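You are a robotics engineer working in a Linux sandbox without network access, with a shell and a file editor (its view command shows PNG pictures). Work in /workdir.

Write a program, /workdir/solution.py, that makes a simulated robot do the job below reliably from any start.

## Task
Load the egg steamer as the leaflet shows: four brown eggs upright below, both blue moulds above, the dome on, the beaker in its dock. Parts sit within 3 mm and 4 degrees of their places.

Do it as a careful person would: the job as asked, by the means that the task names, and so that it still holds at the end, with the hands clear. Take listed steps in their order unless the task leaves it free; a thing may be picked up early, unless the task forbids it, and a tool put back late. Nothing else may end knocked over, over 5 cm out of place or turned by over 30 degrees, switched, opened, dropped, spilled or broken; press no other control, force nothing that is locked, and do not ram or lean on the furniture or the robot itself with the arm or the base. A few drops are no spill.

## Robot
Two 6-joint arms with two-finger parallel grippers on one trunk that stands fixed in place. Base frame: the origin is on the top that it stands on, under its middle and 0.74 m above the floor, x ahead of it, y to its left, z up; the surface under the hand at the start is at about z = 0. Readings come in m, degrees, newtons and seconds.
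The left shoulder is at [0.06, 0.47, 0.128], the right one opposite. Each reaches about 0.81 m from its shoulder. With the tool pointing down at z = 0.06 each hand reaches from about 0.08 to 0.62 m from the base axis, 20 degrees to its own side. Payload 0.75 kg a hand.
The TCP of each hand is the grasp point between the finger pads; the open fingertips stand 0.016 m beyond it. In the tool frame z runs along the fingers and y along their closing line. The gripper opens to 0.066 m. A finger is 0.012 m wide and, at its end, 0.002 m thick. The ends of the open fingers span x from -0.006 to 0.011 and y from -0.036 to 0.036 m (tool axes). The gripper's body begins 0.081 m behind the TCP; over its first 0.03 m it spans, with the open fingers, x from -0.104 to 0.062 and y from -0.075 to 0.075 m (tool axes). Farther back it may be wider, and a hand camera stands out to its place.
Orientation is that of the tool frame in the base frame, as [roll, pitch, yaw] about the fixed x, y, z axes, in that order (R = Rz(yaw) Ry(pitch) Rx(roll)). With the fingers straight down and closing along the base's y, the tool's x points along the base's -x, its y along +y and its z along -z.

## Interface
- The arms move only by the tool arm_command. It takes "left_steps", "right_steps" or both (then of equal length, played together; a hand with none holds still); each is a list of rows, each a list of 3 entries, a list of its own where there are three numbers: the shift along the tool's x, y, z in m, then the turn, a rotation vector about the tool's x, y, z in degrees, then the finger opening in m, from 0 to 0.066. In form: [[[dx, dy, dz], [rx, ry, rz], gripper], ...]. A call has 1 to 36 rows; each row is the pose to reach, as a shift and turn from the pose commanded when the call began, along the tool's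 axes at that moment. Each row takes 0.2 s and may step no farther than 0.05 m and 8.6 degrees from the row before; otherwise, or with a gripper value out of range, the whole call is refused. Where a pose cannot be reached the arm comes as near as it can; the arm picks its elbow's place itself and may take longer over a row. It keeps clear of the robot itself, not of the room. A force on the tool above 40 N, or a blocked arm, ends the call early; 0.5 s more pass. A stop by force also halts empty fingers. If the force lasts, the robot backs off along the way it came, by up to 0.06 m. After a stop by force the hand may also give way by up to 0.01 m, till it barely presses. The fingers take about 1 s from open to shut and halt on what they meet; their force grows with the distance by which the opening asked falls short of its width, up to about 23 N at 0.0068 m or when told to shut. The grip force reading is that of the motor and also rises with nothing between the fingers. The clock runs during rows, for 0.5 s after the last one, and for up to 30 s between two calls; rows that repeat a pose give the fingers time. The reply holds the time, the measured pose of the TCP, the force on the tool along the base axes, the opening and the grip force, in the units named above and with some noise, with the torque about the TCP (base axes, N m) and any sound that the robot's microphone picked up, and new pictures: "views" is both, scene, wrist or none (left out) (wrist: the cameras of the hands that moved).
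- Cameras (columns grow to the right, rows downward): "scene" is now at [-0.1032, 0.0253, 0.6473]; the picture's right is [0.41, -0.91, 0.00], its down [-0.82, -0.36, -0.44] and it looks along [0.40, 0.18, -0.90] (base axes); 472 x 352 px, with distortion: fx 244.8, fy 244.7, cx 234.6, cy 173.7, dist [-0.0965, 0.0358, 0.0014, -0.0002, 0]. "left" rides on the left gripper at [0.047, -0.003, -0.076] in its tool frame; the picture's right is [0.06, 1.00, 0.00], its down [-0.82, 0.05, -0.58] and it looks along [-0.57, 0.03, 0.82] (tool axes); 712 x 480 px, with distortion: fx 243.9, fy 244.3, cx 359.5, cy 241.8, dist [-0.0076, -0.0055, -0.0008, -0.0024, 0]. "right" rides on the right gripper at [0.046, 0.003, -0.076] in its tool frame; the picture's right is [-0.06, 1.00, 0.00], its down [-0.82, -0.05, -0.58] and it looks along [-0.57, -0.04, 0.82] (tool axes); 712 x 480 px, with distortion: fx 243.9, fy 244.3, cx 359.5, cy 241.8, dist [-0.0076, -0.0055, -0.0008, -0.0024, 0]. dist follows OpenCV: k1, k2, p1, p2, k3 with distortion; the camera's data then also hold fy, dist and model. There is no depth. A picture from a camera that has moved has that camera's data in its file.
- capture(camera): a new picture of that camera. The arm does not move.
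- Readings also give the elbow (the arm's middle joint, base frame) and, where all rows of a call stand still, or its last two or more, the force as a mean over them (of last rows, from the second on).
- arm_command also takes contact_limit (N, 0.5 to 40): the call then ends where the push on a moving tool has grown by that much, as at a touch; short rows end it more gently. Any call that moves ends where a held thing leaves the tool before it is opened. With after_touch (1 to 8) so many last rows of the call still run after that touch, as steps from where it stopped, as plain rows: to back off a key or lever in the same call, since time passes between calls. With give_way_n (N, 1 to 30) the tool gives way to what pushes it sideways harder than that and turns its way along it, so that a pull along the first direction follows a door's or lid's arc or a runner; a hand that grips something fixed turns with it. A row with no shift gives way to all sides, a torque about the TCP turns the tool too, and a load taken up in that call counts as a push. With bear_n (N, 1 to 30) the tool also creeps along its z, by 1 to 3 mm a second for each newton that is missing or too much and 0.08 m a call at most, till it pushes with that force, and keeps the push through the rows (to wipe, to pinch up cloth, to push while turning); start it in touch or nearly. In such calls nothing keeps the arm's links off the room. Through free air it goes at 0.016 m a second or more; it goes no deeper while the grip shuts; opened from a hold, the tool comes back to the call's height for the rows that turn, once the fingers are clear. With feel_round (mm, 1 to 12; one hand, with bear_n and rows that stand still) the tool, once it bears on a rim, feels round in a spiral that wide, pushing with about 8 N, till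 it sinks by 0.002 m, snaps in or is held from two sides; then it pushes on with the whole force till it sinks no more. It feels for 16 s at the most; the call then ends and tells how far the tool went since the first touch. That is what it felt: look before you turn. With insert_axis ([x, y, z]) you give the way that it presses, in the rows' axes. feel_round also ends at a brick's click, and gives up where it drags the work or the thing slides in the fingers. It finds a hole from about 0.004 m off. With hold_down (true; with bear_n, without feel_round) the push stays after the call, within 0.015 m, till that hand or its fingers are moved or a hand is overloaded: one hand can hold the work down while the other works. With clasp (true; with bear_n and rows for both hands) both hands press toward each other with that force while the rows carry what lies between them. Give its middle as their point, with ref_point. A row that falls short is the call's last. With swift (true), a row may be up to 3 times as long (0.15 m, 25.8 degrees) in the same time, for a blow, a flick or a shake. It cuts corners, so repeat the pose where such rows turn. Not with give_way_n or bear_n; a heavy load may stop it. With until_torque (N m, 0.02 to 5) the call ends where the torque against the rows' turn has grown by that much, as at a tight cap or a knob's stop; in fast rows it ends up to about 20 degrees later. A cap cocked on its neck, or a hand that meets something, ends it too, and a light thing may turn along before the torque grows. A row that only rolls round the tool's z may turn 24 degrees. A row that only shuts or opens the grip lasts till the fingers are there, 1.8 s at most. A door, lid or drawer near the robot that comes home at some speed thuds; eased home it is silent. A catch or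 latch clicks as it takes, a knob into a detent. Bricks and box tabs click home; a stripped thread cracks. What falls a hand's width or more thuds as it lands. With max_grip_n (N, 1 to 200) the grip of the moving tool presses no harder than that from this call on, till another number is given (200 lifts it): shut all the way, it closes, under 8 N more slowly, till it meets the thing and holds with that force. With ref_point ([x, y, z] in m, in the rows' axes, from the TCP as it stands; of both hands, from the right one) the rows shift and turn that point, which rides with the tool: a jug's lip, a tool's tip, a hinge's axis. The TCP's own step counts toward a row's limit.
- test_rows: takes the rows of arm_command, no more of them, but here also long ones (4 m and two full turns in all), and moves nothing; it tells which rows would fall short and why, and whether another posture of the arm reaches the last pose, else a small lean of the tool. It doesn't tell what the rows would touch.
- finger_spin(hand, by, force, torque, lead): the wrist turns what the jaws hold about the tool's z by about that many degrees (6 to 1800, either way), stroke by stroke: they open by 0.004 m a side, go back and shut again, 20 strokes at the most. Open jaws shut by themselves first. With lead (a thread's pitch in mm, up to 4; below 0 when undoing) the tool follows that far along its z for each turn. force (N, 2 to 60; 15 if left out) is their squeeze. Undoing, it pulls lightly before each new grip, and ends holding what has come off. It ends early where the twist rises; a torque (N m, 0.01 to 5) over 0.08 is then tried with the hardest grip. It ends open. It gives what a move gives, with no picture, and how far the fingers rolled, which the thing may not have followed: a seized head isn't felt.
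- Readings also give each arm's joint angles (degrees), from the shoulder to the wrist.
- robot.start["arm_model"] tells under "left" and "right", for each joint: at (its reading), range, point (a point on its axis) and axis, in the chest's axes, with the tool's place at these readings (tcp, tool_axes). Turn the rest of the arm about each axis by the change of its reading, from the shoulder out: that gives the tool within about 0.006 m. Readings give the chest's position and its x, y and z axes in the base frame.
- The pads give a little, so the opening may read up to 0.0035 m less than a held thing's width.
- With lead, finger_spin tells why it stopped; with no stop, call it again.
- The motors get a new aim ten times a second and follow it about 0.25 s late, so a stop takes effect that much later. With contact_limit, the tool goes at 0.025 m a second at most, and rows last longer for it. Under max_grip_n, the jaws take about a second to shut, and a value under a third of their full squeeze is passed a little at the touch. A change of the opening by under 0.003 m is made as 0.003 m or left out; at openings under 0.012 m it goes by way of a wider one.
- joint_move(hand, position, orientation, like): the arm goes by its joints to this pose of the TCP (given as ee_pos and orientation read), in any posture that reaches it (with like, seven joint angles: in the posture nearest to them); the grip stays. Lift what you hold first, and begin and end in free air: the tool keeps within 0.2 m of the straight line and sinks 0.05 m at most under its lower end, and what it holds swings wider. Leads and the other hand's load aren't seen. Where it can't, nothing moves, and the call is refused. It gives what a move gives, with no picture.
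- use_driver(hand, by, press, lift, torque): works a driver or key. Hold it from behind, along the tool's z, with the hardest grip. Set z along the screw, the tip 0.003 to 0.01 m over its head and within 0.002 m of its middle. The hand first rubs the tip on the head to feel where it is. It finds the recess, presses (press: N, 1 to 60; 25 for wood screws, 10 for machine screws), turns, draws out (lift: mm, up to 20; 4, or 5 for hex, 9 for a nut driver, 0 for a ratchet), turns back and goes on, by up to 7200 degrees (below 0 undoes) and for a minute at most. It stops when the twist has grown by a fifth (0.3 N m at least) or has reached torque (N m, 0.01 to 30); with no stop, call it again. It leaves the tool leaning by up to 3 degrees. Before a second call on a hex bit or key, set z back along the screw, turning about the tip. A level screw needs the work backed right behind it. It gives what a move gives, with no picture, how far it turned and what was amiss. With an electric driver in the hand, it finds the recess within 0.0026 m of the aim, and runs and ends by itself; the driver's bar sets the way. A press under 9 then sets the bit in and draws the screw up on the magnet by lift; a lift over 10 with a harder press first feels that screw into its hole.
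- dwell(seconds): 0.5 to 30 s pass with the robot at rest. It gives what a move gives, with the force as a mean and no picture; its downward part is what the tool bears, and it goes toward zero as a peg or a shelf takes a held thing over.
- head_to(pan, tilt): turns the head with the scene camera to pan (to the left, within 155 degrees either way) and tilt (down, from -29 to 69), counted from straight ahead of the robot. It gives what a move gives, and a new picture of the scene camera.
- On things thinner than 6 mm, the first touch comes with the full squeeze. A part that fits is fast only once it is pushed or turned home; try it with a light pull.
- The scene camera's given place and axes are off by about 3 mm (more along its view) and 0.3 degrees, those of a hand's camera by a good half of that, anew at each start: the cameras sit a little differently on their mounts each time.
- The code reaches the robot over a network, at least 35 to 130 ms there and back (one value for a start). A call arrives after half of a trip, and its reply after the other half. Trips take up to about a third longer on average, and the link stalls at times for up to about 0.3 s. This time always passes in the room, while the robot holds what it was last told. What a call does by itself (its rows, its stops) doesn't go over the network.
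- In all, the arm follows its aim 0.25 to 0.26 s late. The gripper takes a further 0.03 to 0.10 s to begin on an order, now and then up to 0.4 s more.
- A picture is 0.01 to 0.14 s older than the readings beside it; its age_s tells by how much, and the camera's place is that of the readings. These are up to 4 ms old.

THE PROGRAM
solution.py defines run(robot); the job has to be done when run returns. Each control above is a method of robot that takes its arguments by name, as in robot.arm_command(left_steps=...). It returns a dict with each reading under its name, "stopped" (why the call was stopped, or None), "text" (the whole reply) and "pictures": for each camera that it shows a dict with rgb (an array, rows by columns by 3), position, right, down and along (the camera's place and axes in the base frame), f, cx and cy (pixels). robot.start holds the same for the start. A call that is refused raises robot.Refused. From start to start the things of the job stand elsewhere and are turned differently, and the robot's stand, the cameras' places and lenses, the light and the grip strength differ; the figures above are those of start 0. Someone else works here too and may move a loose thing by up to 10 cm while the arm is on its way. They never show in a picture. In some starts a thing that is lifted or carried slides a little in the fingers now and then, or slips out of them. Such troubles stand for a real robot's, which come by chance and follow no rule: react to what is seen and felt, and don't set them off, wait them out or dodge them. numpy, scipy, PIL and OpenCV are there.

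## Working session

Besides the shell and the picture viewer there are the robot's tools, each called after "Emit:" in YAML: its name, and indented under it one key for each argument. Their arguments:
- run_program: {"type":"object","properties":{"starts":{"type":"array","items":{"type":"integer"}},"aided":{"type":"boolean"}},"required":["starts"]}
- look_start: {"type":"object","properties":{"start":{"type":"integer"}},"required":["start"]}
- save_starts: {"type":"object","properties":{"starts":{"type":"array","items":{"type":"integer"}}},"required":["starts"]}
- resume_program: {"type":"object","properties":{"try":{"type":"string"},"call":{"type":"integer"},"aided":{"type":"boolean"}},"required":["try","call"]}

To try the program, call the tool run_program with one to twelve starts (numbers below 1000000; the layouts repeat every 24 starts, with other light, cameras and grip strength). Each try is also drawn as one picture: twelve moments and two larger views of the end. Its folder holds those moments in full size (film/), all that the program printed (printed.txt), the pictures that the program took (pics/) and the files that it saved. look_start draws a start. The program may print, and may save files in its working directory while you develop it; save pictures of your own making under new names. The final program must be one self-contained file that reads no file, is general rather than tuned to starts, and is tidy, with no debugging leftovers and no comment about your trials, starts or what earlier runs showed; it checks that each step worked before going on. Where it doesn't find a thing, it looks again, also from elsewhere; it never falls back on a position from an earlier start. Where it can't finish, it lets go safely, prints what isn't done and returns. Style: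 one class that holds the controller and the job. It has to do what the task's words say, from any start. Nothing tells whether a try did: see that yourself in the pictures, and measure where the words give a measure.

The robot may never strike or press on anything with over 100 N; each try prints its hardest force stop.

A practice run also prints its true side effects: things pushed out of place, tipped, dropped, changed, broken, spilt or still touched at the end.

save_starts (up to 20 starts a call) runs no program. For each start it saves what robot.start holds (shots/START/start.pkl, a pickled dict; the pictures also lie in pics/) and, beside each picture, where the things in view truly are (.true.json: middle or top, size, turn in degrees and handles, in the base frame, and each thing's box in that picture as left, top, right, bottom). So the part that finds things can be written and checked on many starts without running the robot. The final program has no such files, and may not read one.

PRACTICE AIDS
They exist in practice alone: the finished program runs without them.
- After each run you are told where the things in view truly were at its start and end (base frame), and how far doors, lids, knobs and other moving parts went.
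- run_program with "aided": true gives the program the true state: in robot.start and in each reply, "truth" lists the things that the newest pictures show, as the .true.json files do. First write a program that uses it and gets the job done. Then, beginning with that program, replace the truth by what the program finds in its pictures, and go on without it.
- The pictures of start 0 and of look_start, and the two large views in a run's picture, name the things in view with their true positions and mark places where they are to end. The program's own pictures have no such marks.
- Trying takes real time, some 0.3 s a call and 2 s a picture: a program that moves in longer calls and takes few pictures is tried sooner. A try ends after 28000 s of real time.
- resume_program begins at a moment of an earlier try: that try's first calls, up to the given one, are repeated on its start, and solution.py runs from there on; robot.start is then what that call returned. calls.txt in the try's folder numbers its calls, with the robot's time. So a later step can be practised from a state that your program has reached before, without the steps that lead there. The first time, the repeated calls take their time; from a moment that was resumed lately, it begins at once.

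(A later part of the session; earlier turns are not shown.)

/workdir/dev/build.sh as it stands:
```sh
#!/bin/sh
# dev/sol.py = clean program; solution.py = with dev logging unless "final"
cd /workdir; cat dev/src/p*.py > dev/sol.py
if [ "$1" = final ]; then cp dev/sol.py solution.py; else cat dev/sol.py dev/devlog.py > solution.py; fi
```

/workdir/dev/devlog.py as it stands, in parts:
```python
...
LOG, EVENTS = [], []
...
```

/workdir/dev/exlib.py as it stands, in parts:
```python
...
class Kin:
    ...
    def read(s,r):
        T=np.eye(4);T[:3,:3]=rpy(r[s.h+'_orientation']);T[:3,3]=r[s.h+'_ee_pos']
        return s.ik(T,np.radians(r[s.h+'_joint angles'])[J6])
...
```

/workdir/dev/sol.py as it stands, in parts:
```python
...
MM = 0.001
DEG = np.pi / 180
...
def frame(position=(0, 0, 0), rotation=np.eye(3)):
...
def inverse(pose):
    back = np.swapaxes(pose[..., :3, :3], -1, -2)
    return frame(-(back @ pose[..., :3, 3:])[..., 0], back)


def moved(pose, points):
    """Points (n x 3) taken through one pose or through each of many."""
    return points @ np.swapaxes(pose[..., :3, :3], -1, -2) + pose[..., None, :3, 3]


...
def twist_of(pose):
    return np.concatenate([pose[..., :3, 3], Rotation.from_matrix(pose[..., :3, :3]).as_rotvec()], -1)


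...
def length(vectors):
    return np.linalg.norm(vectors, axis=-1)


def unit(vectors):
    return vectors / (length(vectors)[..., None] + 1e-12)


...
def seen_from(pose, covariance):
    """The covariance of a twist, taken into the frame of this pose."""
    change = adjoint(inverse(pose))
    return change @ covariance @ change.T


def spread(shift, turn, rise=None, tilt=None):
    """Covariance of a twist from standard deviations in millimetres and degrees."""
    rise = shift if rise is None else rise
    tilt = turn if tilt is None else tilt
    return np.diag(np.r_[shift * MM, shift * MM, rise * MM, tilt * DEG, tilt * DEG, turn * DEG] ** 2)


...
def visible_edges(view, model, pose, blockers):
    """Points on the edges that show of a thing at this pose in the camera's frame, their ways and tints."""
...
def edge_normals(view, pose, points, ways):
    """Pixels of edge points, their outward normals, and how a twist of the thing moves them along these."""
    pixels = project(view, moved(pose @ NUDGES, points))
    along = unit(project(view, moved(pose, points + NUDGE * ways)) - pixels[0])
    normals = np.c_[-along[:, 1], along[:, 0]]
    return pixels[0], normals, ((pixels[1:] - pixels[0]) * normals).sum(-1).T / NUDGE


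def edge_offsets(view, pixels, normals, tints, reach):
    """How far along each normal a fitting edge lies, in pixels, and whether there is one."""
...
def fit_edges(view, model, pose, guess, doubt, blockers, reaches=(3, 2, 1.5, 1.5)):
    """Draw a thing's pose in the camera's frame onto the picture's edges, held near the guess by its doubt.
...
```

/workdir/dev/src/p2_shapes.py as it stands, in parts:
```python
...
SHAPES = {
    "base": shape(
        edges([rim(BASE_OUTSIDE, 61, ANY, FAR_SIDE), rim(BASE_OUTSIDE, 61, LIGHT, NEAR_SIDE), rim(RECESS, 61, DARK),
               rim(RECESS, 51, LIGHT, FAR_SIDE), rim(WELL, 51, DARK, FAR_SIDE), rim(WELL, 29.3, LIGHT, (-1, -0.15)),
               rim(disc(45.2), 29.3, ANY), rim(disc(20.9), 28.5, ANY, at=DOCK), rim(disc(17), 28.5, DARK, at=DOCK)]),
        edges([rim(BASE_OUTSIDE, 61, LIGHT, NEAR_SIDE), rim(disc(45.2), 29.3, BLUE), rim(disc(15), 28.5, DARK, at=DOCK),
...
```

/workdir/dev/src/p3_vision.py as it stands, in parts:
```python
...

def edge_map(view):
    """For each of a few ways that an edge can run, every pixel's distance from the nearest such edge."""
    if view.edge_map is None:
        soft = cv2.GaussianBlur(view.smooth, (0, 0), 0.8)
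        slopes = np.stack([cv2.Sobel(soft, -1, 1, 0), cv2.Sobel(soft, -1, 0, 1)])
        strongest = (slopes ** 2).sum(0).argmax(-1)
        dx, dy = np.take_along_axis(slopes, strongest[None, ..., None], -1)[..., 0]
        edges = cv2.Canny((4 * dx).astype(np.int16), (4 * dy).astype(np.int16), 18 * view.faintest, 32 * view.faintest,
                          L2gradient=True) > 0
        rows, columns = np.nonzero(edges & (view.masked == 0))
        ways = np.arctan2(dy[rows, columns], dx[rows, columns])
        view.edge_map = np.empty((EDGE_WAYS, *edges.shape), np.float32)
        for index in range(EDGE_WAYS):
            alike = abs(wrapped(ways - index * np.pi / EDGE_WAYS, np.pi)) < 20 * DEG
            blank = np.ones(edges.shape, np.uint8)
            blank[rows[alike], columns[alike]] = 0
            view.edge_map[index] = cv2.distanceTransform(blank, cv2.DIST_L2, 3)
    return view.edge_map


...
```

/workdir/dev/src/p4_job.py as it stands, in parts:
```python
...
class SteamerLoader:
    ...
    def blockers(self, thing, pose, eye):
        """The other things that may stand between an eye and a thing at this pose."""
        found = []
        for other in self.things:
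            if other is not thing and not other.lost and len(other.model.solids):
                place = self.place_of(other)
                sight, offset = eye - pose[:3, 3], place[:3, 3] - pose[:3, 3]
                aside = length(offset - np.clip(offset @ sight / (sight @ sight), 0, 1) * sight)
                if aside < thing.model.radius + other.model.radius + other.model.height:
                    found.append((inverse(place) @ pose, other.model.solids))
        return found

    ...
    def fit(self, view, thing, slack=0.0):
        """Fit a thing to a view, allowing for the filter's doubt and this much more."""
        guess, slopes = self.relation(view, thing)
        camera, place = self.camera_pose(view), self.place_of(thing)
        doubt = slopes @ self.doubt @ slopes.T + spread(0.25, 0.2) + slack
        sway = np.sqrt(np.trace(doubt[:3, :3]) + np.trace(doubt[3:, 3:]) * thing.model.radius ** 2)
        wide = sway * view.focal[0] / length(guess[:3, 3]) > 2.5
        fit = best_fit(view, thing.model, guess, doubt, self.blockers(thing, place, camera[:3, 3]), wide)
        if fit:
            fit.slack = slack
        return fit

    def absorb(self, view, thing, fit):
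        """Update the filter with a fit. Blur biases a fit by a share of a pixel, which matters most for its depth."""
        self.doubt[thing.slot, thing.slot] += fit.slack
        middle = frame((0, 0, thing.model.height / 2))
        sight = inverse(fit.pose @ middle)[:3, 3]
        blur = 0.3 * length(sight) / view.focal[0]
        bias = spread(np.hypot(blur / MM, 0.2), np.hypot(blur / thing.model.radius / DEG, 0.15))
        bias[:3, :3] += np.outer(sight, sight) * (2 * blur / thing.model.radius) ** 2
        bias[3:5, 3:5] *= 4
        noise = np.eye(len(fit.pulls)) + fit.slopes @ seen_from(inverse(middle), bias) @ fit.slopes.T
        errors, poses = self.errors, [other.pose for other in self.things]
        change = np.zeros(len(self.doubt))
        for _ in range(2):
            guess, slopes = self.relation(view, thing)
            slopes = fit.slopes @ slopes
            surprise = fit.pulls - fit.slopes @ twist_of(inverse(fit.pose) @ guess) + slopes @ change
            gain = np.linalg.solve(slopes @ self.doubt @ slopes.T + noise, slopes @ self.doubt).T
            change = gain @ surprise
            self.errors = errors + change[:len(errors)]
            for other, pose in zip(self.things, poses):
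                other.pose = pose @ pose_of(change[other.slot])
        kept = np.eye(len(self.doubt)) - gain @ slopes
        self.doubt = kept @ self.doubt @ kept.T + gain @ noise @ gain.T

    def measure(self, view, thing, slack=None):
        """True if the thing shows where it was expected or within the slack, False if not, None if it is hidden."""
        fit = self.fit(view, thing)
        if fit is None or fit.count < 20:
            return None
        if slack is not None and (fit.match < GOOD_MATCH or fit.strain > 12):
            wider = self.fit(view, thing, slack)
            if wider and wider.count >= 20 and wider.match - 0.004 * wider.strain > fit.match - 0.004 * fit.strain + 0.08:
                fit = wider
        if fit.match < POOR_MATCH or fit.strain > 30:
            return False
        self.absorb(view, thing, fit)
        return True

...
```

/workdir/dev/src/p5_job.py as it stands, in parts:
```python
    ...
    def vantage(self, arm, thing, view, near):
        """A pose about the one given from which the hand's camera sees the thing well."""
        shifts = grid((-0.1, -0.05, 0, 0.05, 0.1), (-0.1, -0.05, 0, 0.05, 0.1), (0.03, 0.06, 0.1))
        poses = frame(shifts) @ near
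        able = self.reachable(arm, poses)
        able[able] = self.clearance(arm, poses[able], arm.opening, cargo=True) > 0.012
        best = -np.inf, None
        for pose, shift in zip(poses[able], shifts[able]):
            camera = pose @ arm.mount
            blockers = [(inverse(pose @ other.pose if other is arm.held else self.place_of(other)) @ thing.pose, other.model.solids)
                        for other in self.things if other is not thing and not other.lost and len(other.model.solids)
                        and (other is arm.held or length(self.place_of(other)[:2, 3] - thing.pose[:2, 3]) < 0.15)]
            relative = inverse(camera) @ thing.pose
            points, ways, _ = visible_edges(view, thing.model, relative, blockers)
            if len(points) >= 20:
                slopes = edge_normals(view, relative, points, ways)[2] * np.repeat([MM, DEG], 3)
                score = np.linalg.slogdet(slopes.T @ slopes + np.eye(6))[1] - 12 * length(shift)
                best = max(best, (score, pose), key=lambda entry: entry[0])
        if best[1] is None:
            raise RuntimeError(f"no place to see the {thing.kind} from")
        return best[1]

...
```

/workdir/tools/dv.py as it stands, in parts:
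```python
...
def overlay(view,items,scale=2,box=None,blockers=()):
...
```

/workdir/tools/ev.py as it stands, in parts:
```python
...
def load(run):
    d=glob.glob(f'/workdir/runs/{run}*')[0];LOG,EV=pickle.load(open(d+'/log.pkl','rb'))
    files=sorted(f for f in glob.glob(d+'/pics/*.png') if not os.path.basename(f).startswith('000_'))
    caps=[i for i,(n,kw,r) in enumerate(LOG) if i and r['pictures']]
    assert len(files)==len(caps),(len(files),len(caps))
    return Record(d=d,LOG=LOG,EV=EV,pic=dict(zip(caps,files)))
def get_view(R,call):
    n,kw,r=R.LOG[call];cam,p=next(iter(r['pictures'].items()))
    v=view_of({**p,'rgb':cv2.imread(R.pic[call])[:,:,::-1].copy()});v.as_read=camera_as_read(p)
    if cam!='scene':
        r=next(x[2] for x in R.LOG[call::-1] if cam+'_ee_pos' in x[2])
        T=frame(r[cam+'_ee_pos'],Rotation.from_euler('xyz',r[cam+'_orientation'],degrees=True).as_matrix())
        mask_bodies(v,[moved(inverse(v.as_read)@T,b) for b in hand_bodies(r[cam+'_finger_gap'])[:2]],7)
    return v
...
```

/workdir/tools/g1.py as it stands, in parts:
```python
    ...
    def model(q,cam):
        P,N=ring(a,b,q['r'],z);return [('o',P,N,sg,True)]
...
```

```bash
cd /workdir/tools; tail -22 ../runs/012_start0/trace.txt | cut -c1-170; python ev.py 012 55 57
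```

```text
[45 t76]    see l rack* True n122 m0.72 s0 [-0.  -0.  -0.   0.  -0.2 -0. ]
[45 t76]    see l tier True n59 m0.79 s3 [-0.2  0.1 -1.2  0.1 -0.   0.3]
[46 t77]   move l [367.8 264.2 110.4] miss [ 0.4 -0.4  1.9] [-0.  -0.2  0. ] F [-0.3, -0.5, 2.0]
[47 t78]   move l [367.8 264.2 110.4] miss [ 0.3 -0.4  0.9] [-0.1 -0.2  0. ] F [-0.5, 0.5, 1.5]
[48 t79]   move l [367.8 264.2 110.4] miss [ 0.1 -0.3  0.8] [-0.  -0.2  0. ] F [-2.2, 0.6, -0.1]
[49 t80]   move l [367.8 264.2 103.4] miss [ 0.3 -0.   0.9] [-0.  -0.2 -0.1] F [0.3, -0.7, 1.7]
[50 t82]   move l [367.8 264.2  96.4] miss [ 0.7 -0.4  2.5] [-0.1 -0.3 -0.1] F [-0.3, 0.1, 7.1]
[51 t82]    see l base True n150 m0.61 s1 [ 0.5 -0.   0.2 -0.  -0.2 -0.1]
[51 t82]    see l rack* True n123 m0.63 s1 [-0.1  0.2 -0.2 -0.1 -0.5  0.1]
[51 t82]    see l tier True n56 m0.84 s3 [-0.3  0.2 -0.7  0.   0.   0.2]
[52 t84]   fingers (0.02266666666666667,) gap 0.0227 0.0
[53 t86]   move l [368.6 264.1 138.7] miss [ 1.2 -0.2  0.3] [ 0.1  0.2 -0. ] F [0.8, -0.2, -3.9]
[54 t87]   move l [369.7 263.9 139. ] miss [0.1 0.2 0.9] [ 0.  -0.1  0. ] F [-1.3, 0.6, -1.9]
[55 t87]    see l base True n287 m0.61 s1 [-0.2  0.1 -0.  -0.  -0.  -0.1]
[55 t87]    see l rack True n190 m0.56 s0 n190 m0.56 s0 [-0.1 -0.1  0.2 -0.2 -0.  -0.1]
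[55 t87]    see l tier True n258 m0.77 s3 [ 0.4 -0.3 -0.5  0.   0.2  0.1]
[55 t87] TAKE left egg [111.5  99.6   0. ] joints [-82.1  13.5 111.3   0.   55.2  -7.1] lean 0
[56 t92]   move l [211.5  99.6  65. ] miss [ 0.4 -0.8  0.9] [-0.2 -0.1  0. ] F [0.7, 0.1, 2.7]
[57 t92]    see l base True n33 m0.85 s0 [-0.1 -0.   0.2  0.1 -0.1  0. ]
[57 t92]    see l egg False n51 m0.67 s49 n51 m0.70 s49 [-7.2 -2.4  3.5 -0.2 -0.  -6.3]
[57 t92] left errors [-0.06, 0.06, 0.19, 0.71, 0.9, 0.1] [0.0, 0.01, -0.1, -0.17, 0.15, 0.0] [-0.3  0.5 -1.4 -0.  -0.   0. ] [[0.0, 0.1, 0.09, 0.31, 0.31, 0.3], [0.15, 0.
[57 t92] right errors [0.0, 0.0, 0.0, 0.0, 0.0, 0.0] [0.0, 0.0, 0.0, 0.0, 0.0, 0.0] [0. 0. 0. 0. 0. 0.] [[0.0, 0.11, 0.12, 0.3, 0.3, 0.3], [0.16, 0.23, 0.14, 0.17, 0.17, 
```

View /workdir/v/a.png

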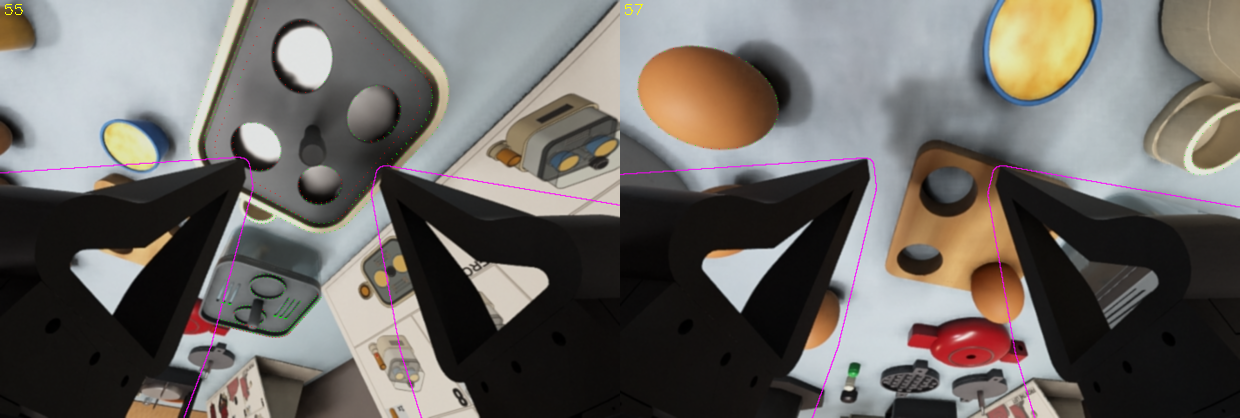

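```bash
cd /workdir/tools; cat > t4.py <<'E'
from ev import *
R=load('012');U=np.repeat([MM,DEG],3)
v=get_view(R,57);e=[e for e in R.EV if e['ev']=='measure' and e['call']==57 and e['kind']=='egg'][0]
for f in e['fits']: print(twist_of(inverse(e['guess'])@f.pose)/U,f.match,f.strain)
M=SHAPES['egg']
for d in (spread(10,.1,.1,.1),spread(10,.1,10,.1),spread(10,.1,10,10)):
    f=fit_edges(v,M,e['fits'][0].pose,e['guess'],d,[],(4,3,2,1.5,1.5));print(twist_of(inverse(e['guess'])@f.pose)/U,f.match,f.strain)
    P,W,t=visible_edges(v,M,f.pose,[]);u,n,s=edge_normals(v,f.pose,P,W);o,ok=edge_offsets(v,u,n,t,4);print(np.round(o,1),ok.mean())
print(np.c_[P*1e3,s[:,5]*DEG][::5])
print([t for t in R.LOG[57][2]['truth'] if 'egg' in t['name']][:3])
cv2.imwrite('/workdir/v/a.png',overlay(v,[('egg',f.pose)],4,'auto'))
E
python t4.py
```

```text
[-7.24 -2.37  3.46 -0.2  -0.01  0.01] 0.6651094359408901 49.17795312838867
[-7.21 -2.38  3.47 -0.2  -0.04 -6.33] 0.6999742411050253 48.74221440340595
[-11.04  -3.26   0.02   0.01  -0.01  -0.  ] 0.45413187609970807 1.3791308018422004
[ 4.   4.   3.8  3.1  2.1  3.7  3.7  3.4  3.   2.5  2.   1.5  1.4  0.1  0.2 -0.   0.  -0.3 -0.2  0.1 -0.2  0.3  0.2  0.   0.2  0.1 -0.1 -0.3 -0.  -0.4 -0.   0.1  0.3  1.   1.1  1.6  2.1
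  2.6  3.   3.2  3.6  4.   4.   4.1 -4.5 -3.5 -4.5  4.1  4.1 -3.5  3.9] 0.9215686274509803
[-7.03 -2.19  3.72 -0.01  0.02  0.  ] 0.6811660372302196 0.7314986563341993
[-0.5 -0.5 -0.1 -1.1  0.2  0.1  0.2  0.2  0.2  0.1  0.1  0.1 -0.3 -0.2 -1.1 -0.8 -0.7 -0.5 -0.6 -0.3  0.2  0.1  0.7  0.6  0.7  0.8  0.5  0.2  0.3 -0.4 -0.4 -0.5 -0.8 -0.5 -0.4 -0.4 -0.2
 -0.   0.4  0.2  0.5  0.7  0.6  0.5  0.6  0.5  0.4  0.  -0.2 -0.4 -0.5] 1.0
[-7.65 -2.64  4.28 -1.27  2.12  0.  ] 0.7254898737952933 0.8991256057315009
[-0.7 -0.6 -0.2  0.4  0.6  0.5  0.7  0.7  0.5  0.3  0.2  0.1 -0.2 -0.6 -0.7 -0.5 -0.7 -0.5 -0.1 -0.1  0.3  0.4  0.5  0.5  0.5  0.2  0.4 -0.1 -0.1 -0.3 -0.3 -0.1 -0.1  0.   0.   0.2  0.2
  0.3  0.4  0.2  0.3  0.3  0.  -0.  -0.4 -0.5 -0.6 -0.7] 1.0
[[ 17.09 -10.74  18.37   0.02]
 [ 16.66   3.03  10.77  -0.  ]
 [  8.04  16.14  12.78  -0.01]
 [ -1.04  21.06  22.58   0.  ]
 [ -9.4   18.78  33.9   -0.03]
 [-13.4   10.13  45.46   0.  ]
 [-10.85  -5.25  51.17   0.  ]
 [ -1.96 -15.73  46.9    0.  ]
 [  8.02 -18.74  36.86  -0.01]
 [ 14.83 -15.35  24.73   0.01]]
[{'name': 'egg steamer base', 'centre': [0.367, 0.244, 0.031], 'size': [0.204, 0.146, 0.061], 'yaw': -92.0, 'tilt': 0, 'foot_top_z': [0.0, 0.061]}, {'name': 'egg rack', 'centre': [0.368, 0.266, 0.075], 'size': [0.142, 0.13, 0.05], 'yaw': 88.0, 'tilt': 0, 'foot_top_z': [0.05, 0.1]}, {'name': 'brown egg', 'centre': [0.096, 0.021, 0.028], 'size': [0.043, 0.043, 0.056], 'yaw': 125.0, 'tilt': 0, 'foot_top_z': [0.0, 0.056]}]
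```

View /workdir/v/a.png

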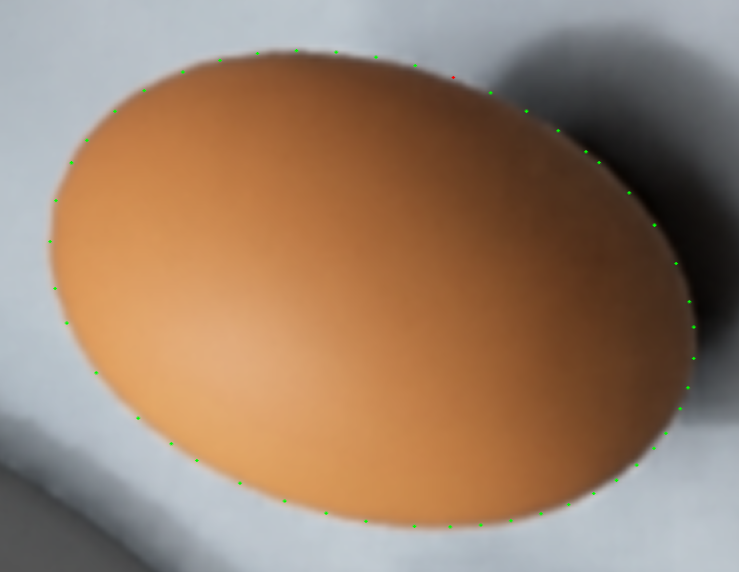

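```bash
cd /workdir; python - <<'E'
p='dev/src/p4_job.py';s=open(p).read()
s=s.replace("if other is not thing and not other.lost and len(other.model.solids):","if other is not thing and not other.lost:")
s=s.replace("found.append((inverse(place) @ pose, other.model.solids))","found.append((inverse(place) @ pose, other.model.blocks))")
s=s.replace("doubt = slopes @ self.doubt @ slopes.T + spread(0.25, 0.2) + slack","doubt = slopes @ self.doubt @ slopes.T + fit_bias(view, thing.model, guess) + slack")
a=s.index('        """Update the filter with a fit. Blur');b=s.index("        errors, poses = self.errors, [other")
s=s[:a]+'''        """Update the filter with a fit."""
        self.doubt[thing.slot, thing.slot] += fit.slack
        noise = np.eye(len(fit.pulls)) + fit.slopes @ fit_bias(view, thing.model, fit.pose) @ fit.slopes.T
'''+s[b:]
s=s.replace("fit.strain > 30:","fit.strain > 60:")
open(p,'w').write(s)
p='dev/src/p3_vision.py';s=open(p).read()
s=s.replace('''def edge_map(view):''','''def fit_bias(view, model, pose):
    """Blur and small faults of a shape bias a fit by a share of a pixel, which matters most for its depth."""
    middle = frame((0, 0, model.height / 2))
    sight = inverse(pose @ middle)[:3, 3]
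    blur = np.hypot(0.3 * length(sight) / view.focal[0], 0.2 * MM)
    bias = spread(blur / MM, np.hypot(blur / model.radius / DEG, 0.1))
    bias[:3, :3] += np.outer(sight, sight) * (1.6 * blur / model.radius) ** 2
    bias[3:5, 3:5] *= 3
    return seen_from(inverse(middle), bias)


def edge_map(view):''')
open(p,'w').write(s)
p='dev/src/p5_job.py';s=open(p).read()
s=s.replace("@ thing.pose, other.model.solids)","@ thing.pose, other.model.blocks)").replace("not other.lost and len(other.model.solids)\n","not other.lost\n")
s=s.replace("[1] - 12 * length(shift)","[1] - 12 * length(shift)\n                score -= 16 * (1 - unit(moved(relative, points).mean(0))[Z])")
open(p,'w').write(s)
E
dev/build.sh; python -c "import solution"
```

```text
(no output)
```

Emit:
run_program:
  starts: [0]
  aided: true

```text
start 0: the program ran to its end; ended at 22 s after 9 calls; force stops 0; side effects: none; picture: runs/013_start0/film.png
truly, at the start (base frame, m): egg steamer base middle [0.367, 0.244, 0.031], turned -92.0 degrees; water pan middle [0.265, 0.435, 0.01], turned -90.0 degrees; egg rack middle [0.506, 0.58, 0.025], turned -165.0 degrees; brown egg middle [0.096, 0.021, 0.028], turned 125.0 degrees; brown egg middle [0.107, 0.098, 0.028], turned -41.0 degrees; brown egg middle [0.153, -0.089, 0.028], turned 26.0 degrees; brown egg middle [0.299, 0.011, 0.031], turned -90.0 degrees; upper tier middle [0.419, 0.047, 0.045], turned -86.0 degrees; blue egg bite mould middle [0.24, 0.165, 0.015], turned 22.0 degrees; blue egg bite mould middle [0.167, 0.287, 0.015], turned -49.0 degrees; steamer dome middle [0.266, 0.608, 0.034], turned 87.0 degrees; water beaker middle [0.128, 0.204, 0.03], turned 128.0 degrees; waffle iron base middle [0.382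, -0.49, 0.045], turned -90.0 degrees; leaflet middle [0.619, -0.46, 0.133], turned -90.0 degrees; upper waffle plate middle [0.44, -0.305, 0.023], turned -90.0 degrees; lower waffle plate middle [0.305, -0.305, 0.006], turned -90.0 degrees
truly, at the end (base frame, m): egg steamer base middle [0.435, 0.276, 0.031], turned -92.0 degrees; water pan middle [0.265, 0.435, 0.01], turned -90.0 degrees; egg rack middle [0.506, 0.58, 0.025], turned -165.0 degrees; brown egg middle [0.096, 0.021, 0.028], turned 125.0 degrees; brown egg middle [0.107, 0.098, 0.028], turned -41.0 degrees; brown egg middle [0.153, -0.089, 0.028], turned 26.0 degrees; brown egg middle [0.299, 0.011, 0.031], turned -90.0 degrees; upper tier middle [0.419, 0.047, 0.045], turned -86.0 degrees; blue egg bite mould middle [0.24, 0.165, 0.015], turned 22.0 degrees; blue egg bite mould middle [0.167, 0.287, 0.015], turned -49.0 degrees; steamer dome middle [0.266, 0.608, 0.034], turned 87.0 degrees; water beaker middle [0.128, 0.204, 0.03], turned 128.0 degrees; leaflet middle [0.615, 0.26, 0.133], turned -92.0 degrees; clamp knob middle [0.21, -0.4, 0.011], turned -90.0 degrees; wooden egg holder middle [0.265, 0.045, 0.01], turned -90.0 degrees; waffle iron base middle [0.382, -0.49, 0.045], turned -90.0 degrees
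Traceback (most recent call last):
  File "solution.py", line 1408, in run
    job.run()
    ~~~~~~~^^
  File "solution.py", line 1309, in run
    self.calibrate(self.arms[0], self.of_kind("base")[0])
    ~~~~~~~~~~~~~~^^^^^^^^^^^^^^^^^^^^^^^^^^^^^^^^^^^^^^^
  File "solution.py", line 1295, in calibrate
    self.inspect(arm, thing, frame(thing.pose[:3, 3] + (0, 0, 0.1)) @ pointing(bearing + yaw * DEG, pitch * DEG))
    ~~~~~~~~~~~~^^^^^^^^^^^^^^^^^^^^^^^^^^^^^^^^^^^^^^^^^^^^^^^^^^^^^^^^^^^^^^^^^^^^^^^^^^^^^^^^^^^^^^^^^^^^^^^^^
  File "solution.py", line 1211, in inspect
    raise RuntimeError(f"the {thing.kind} isn't where it was")
RuntimeError: the base isn't where it was

cpu 8.605287646 calls 10 pictures 3
```

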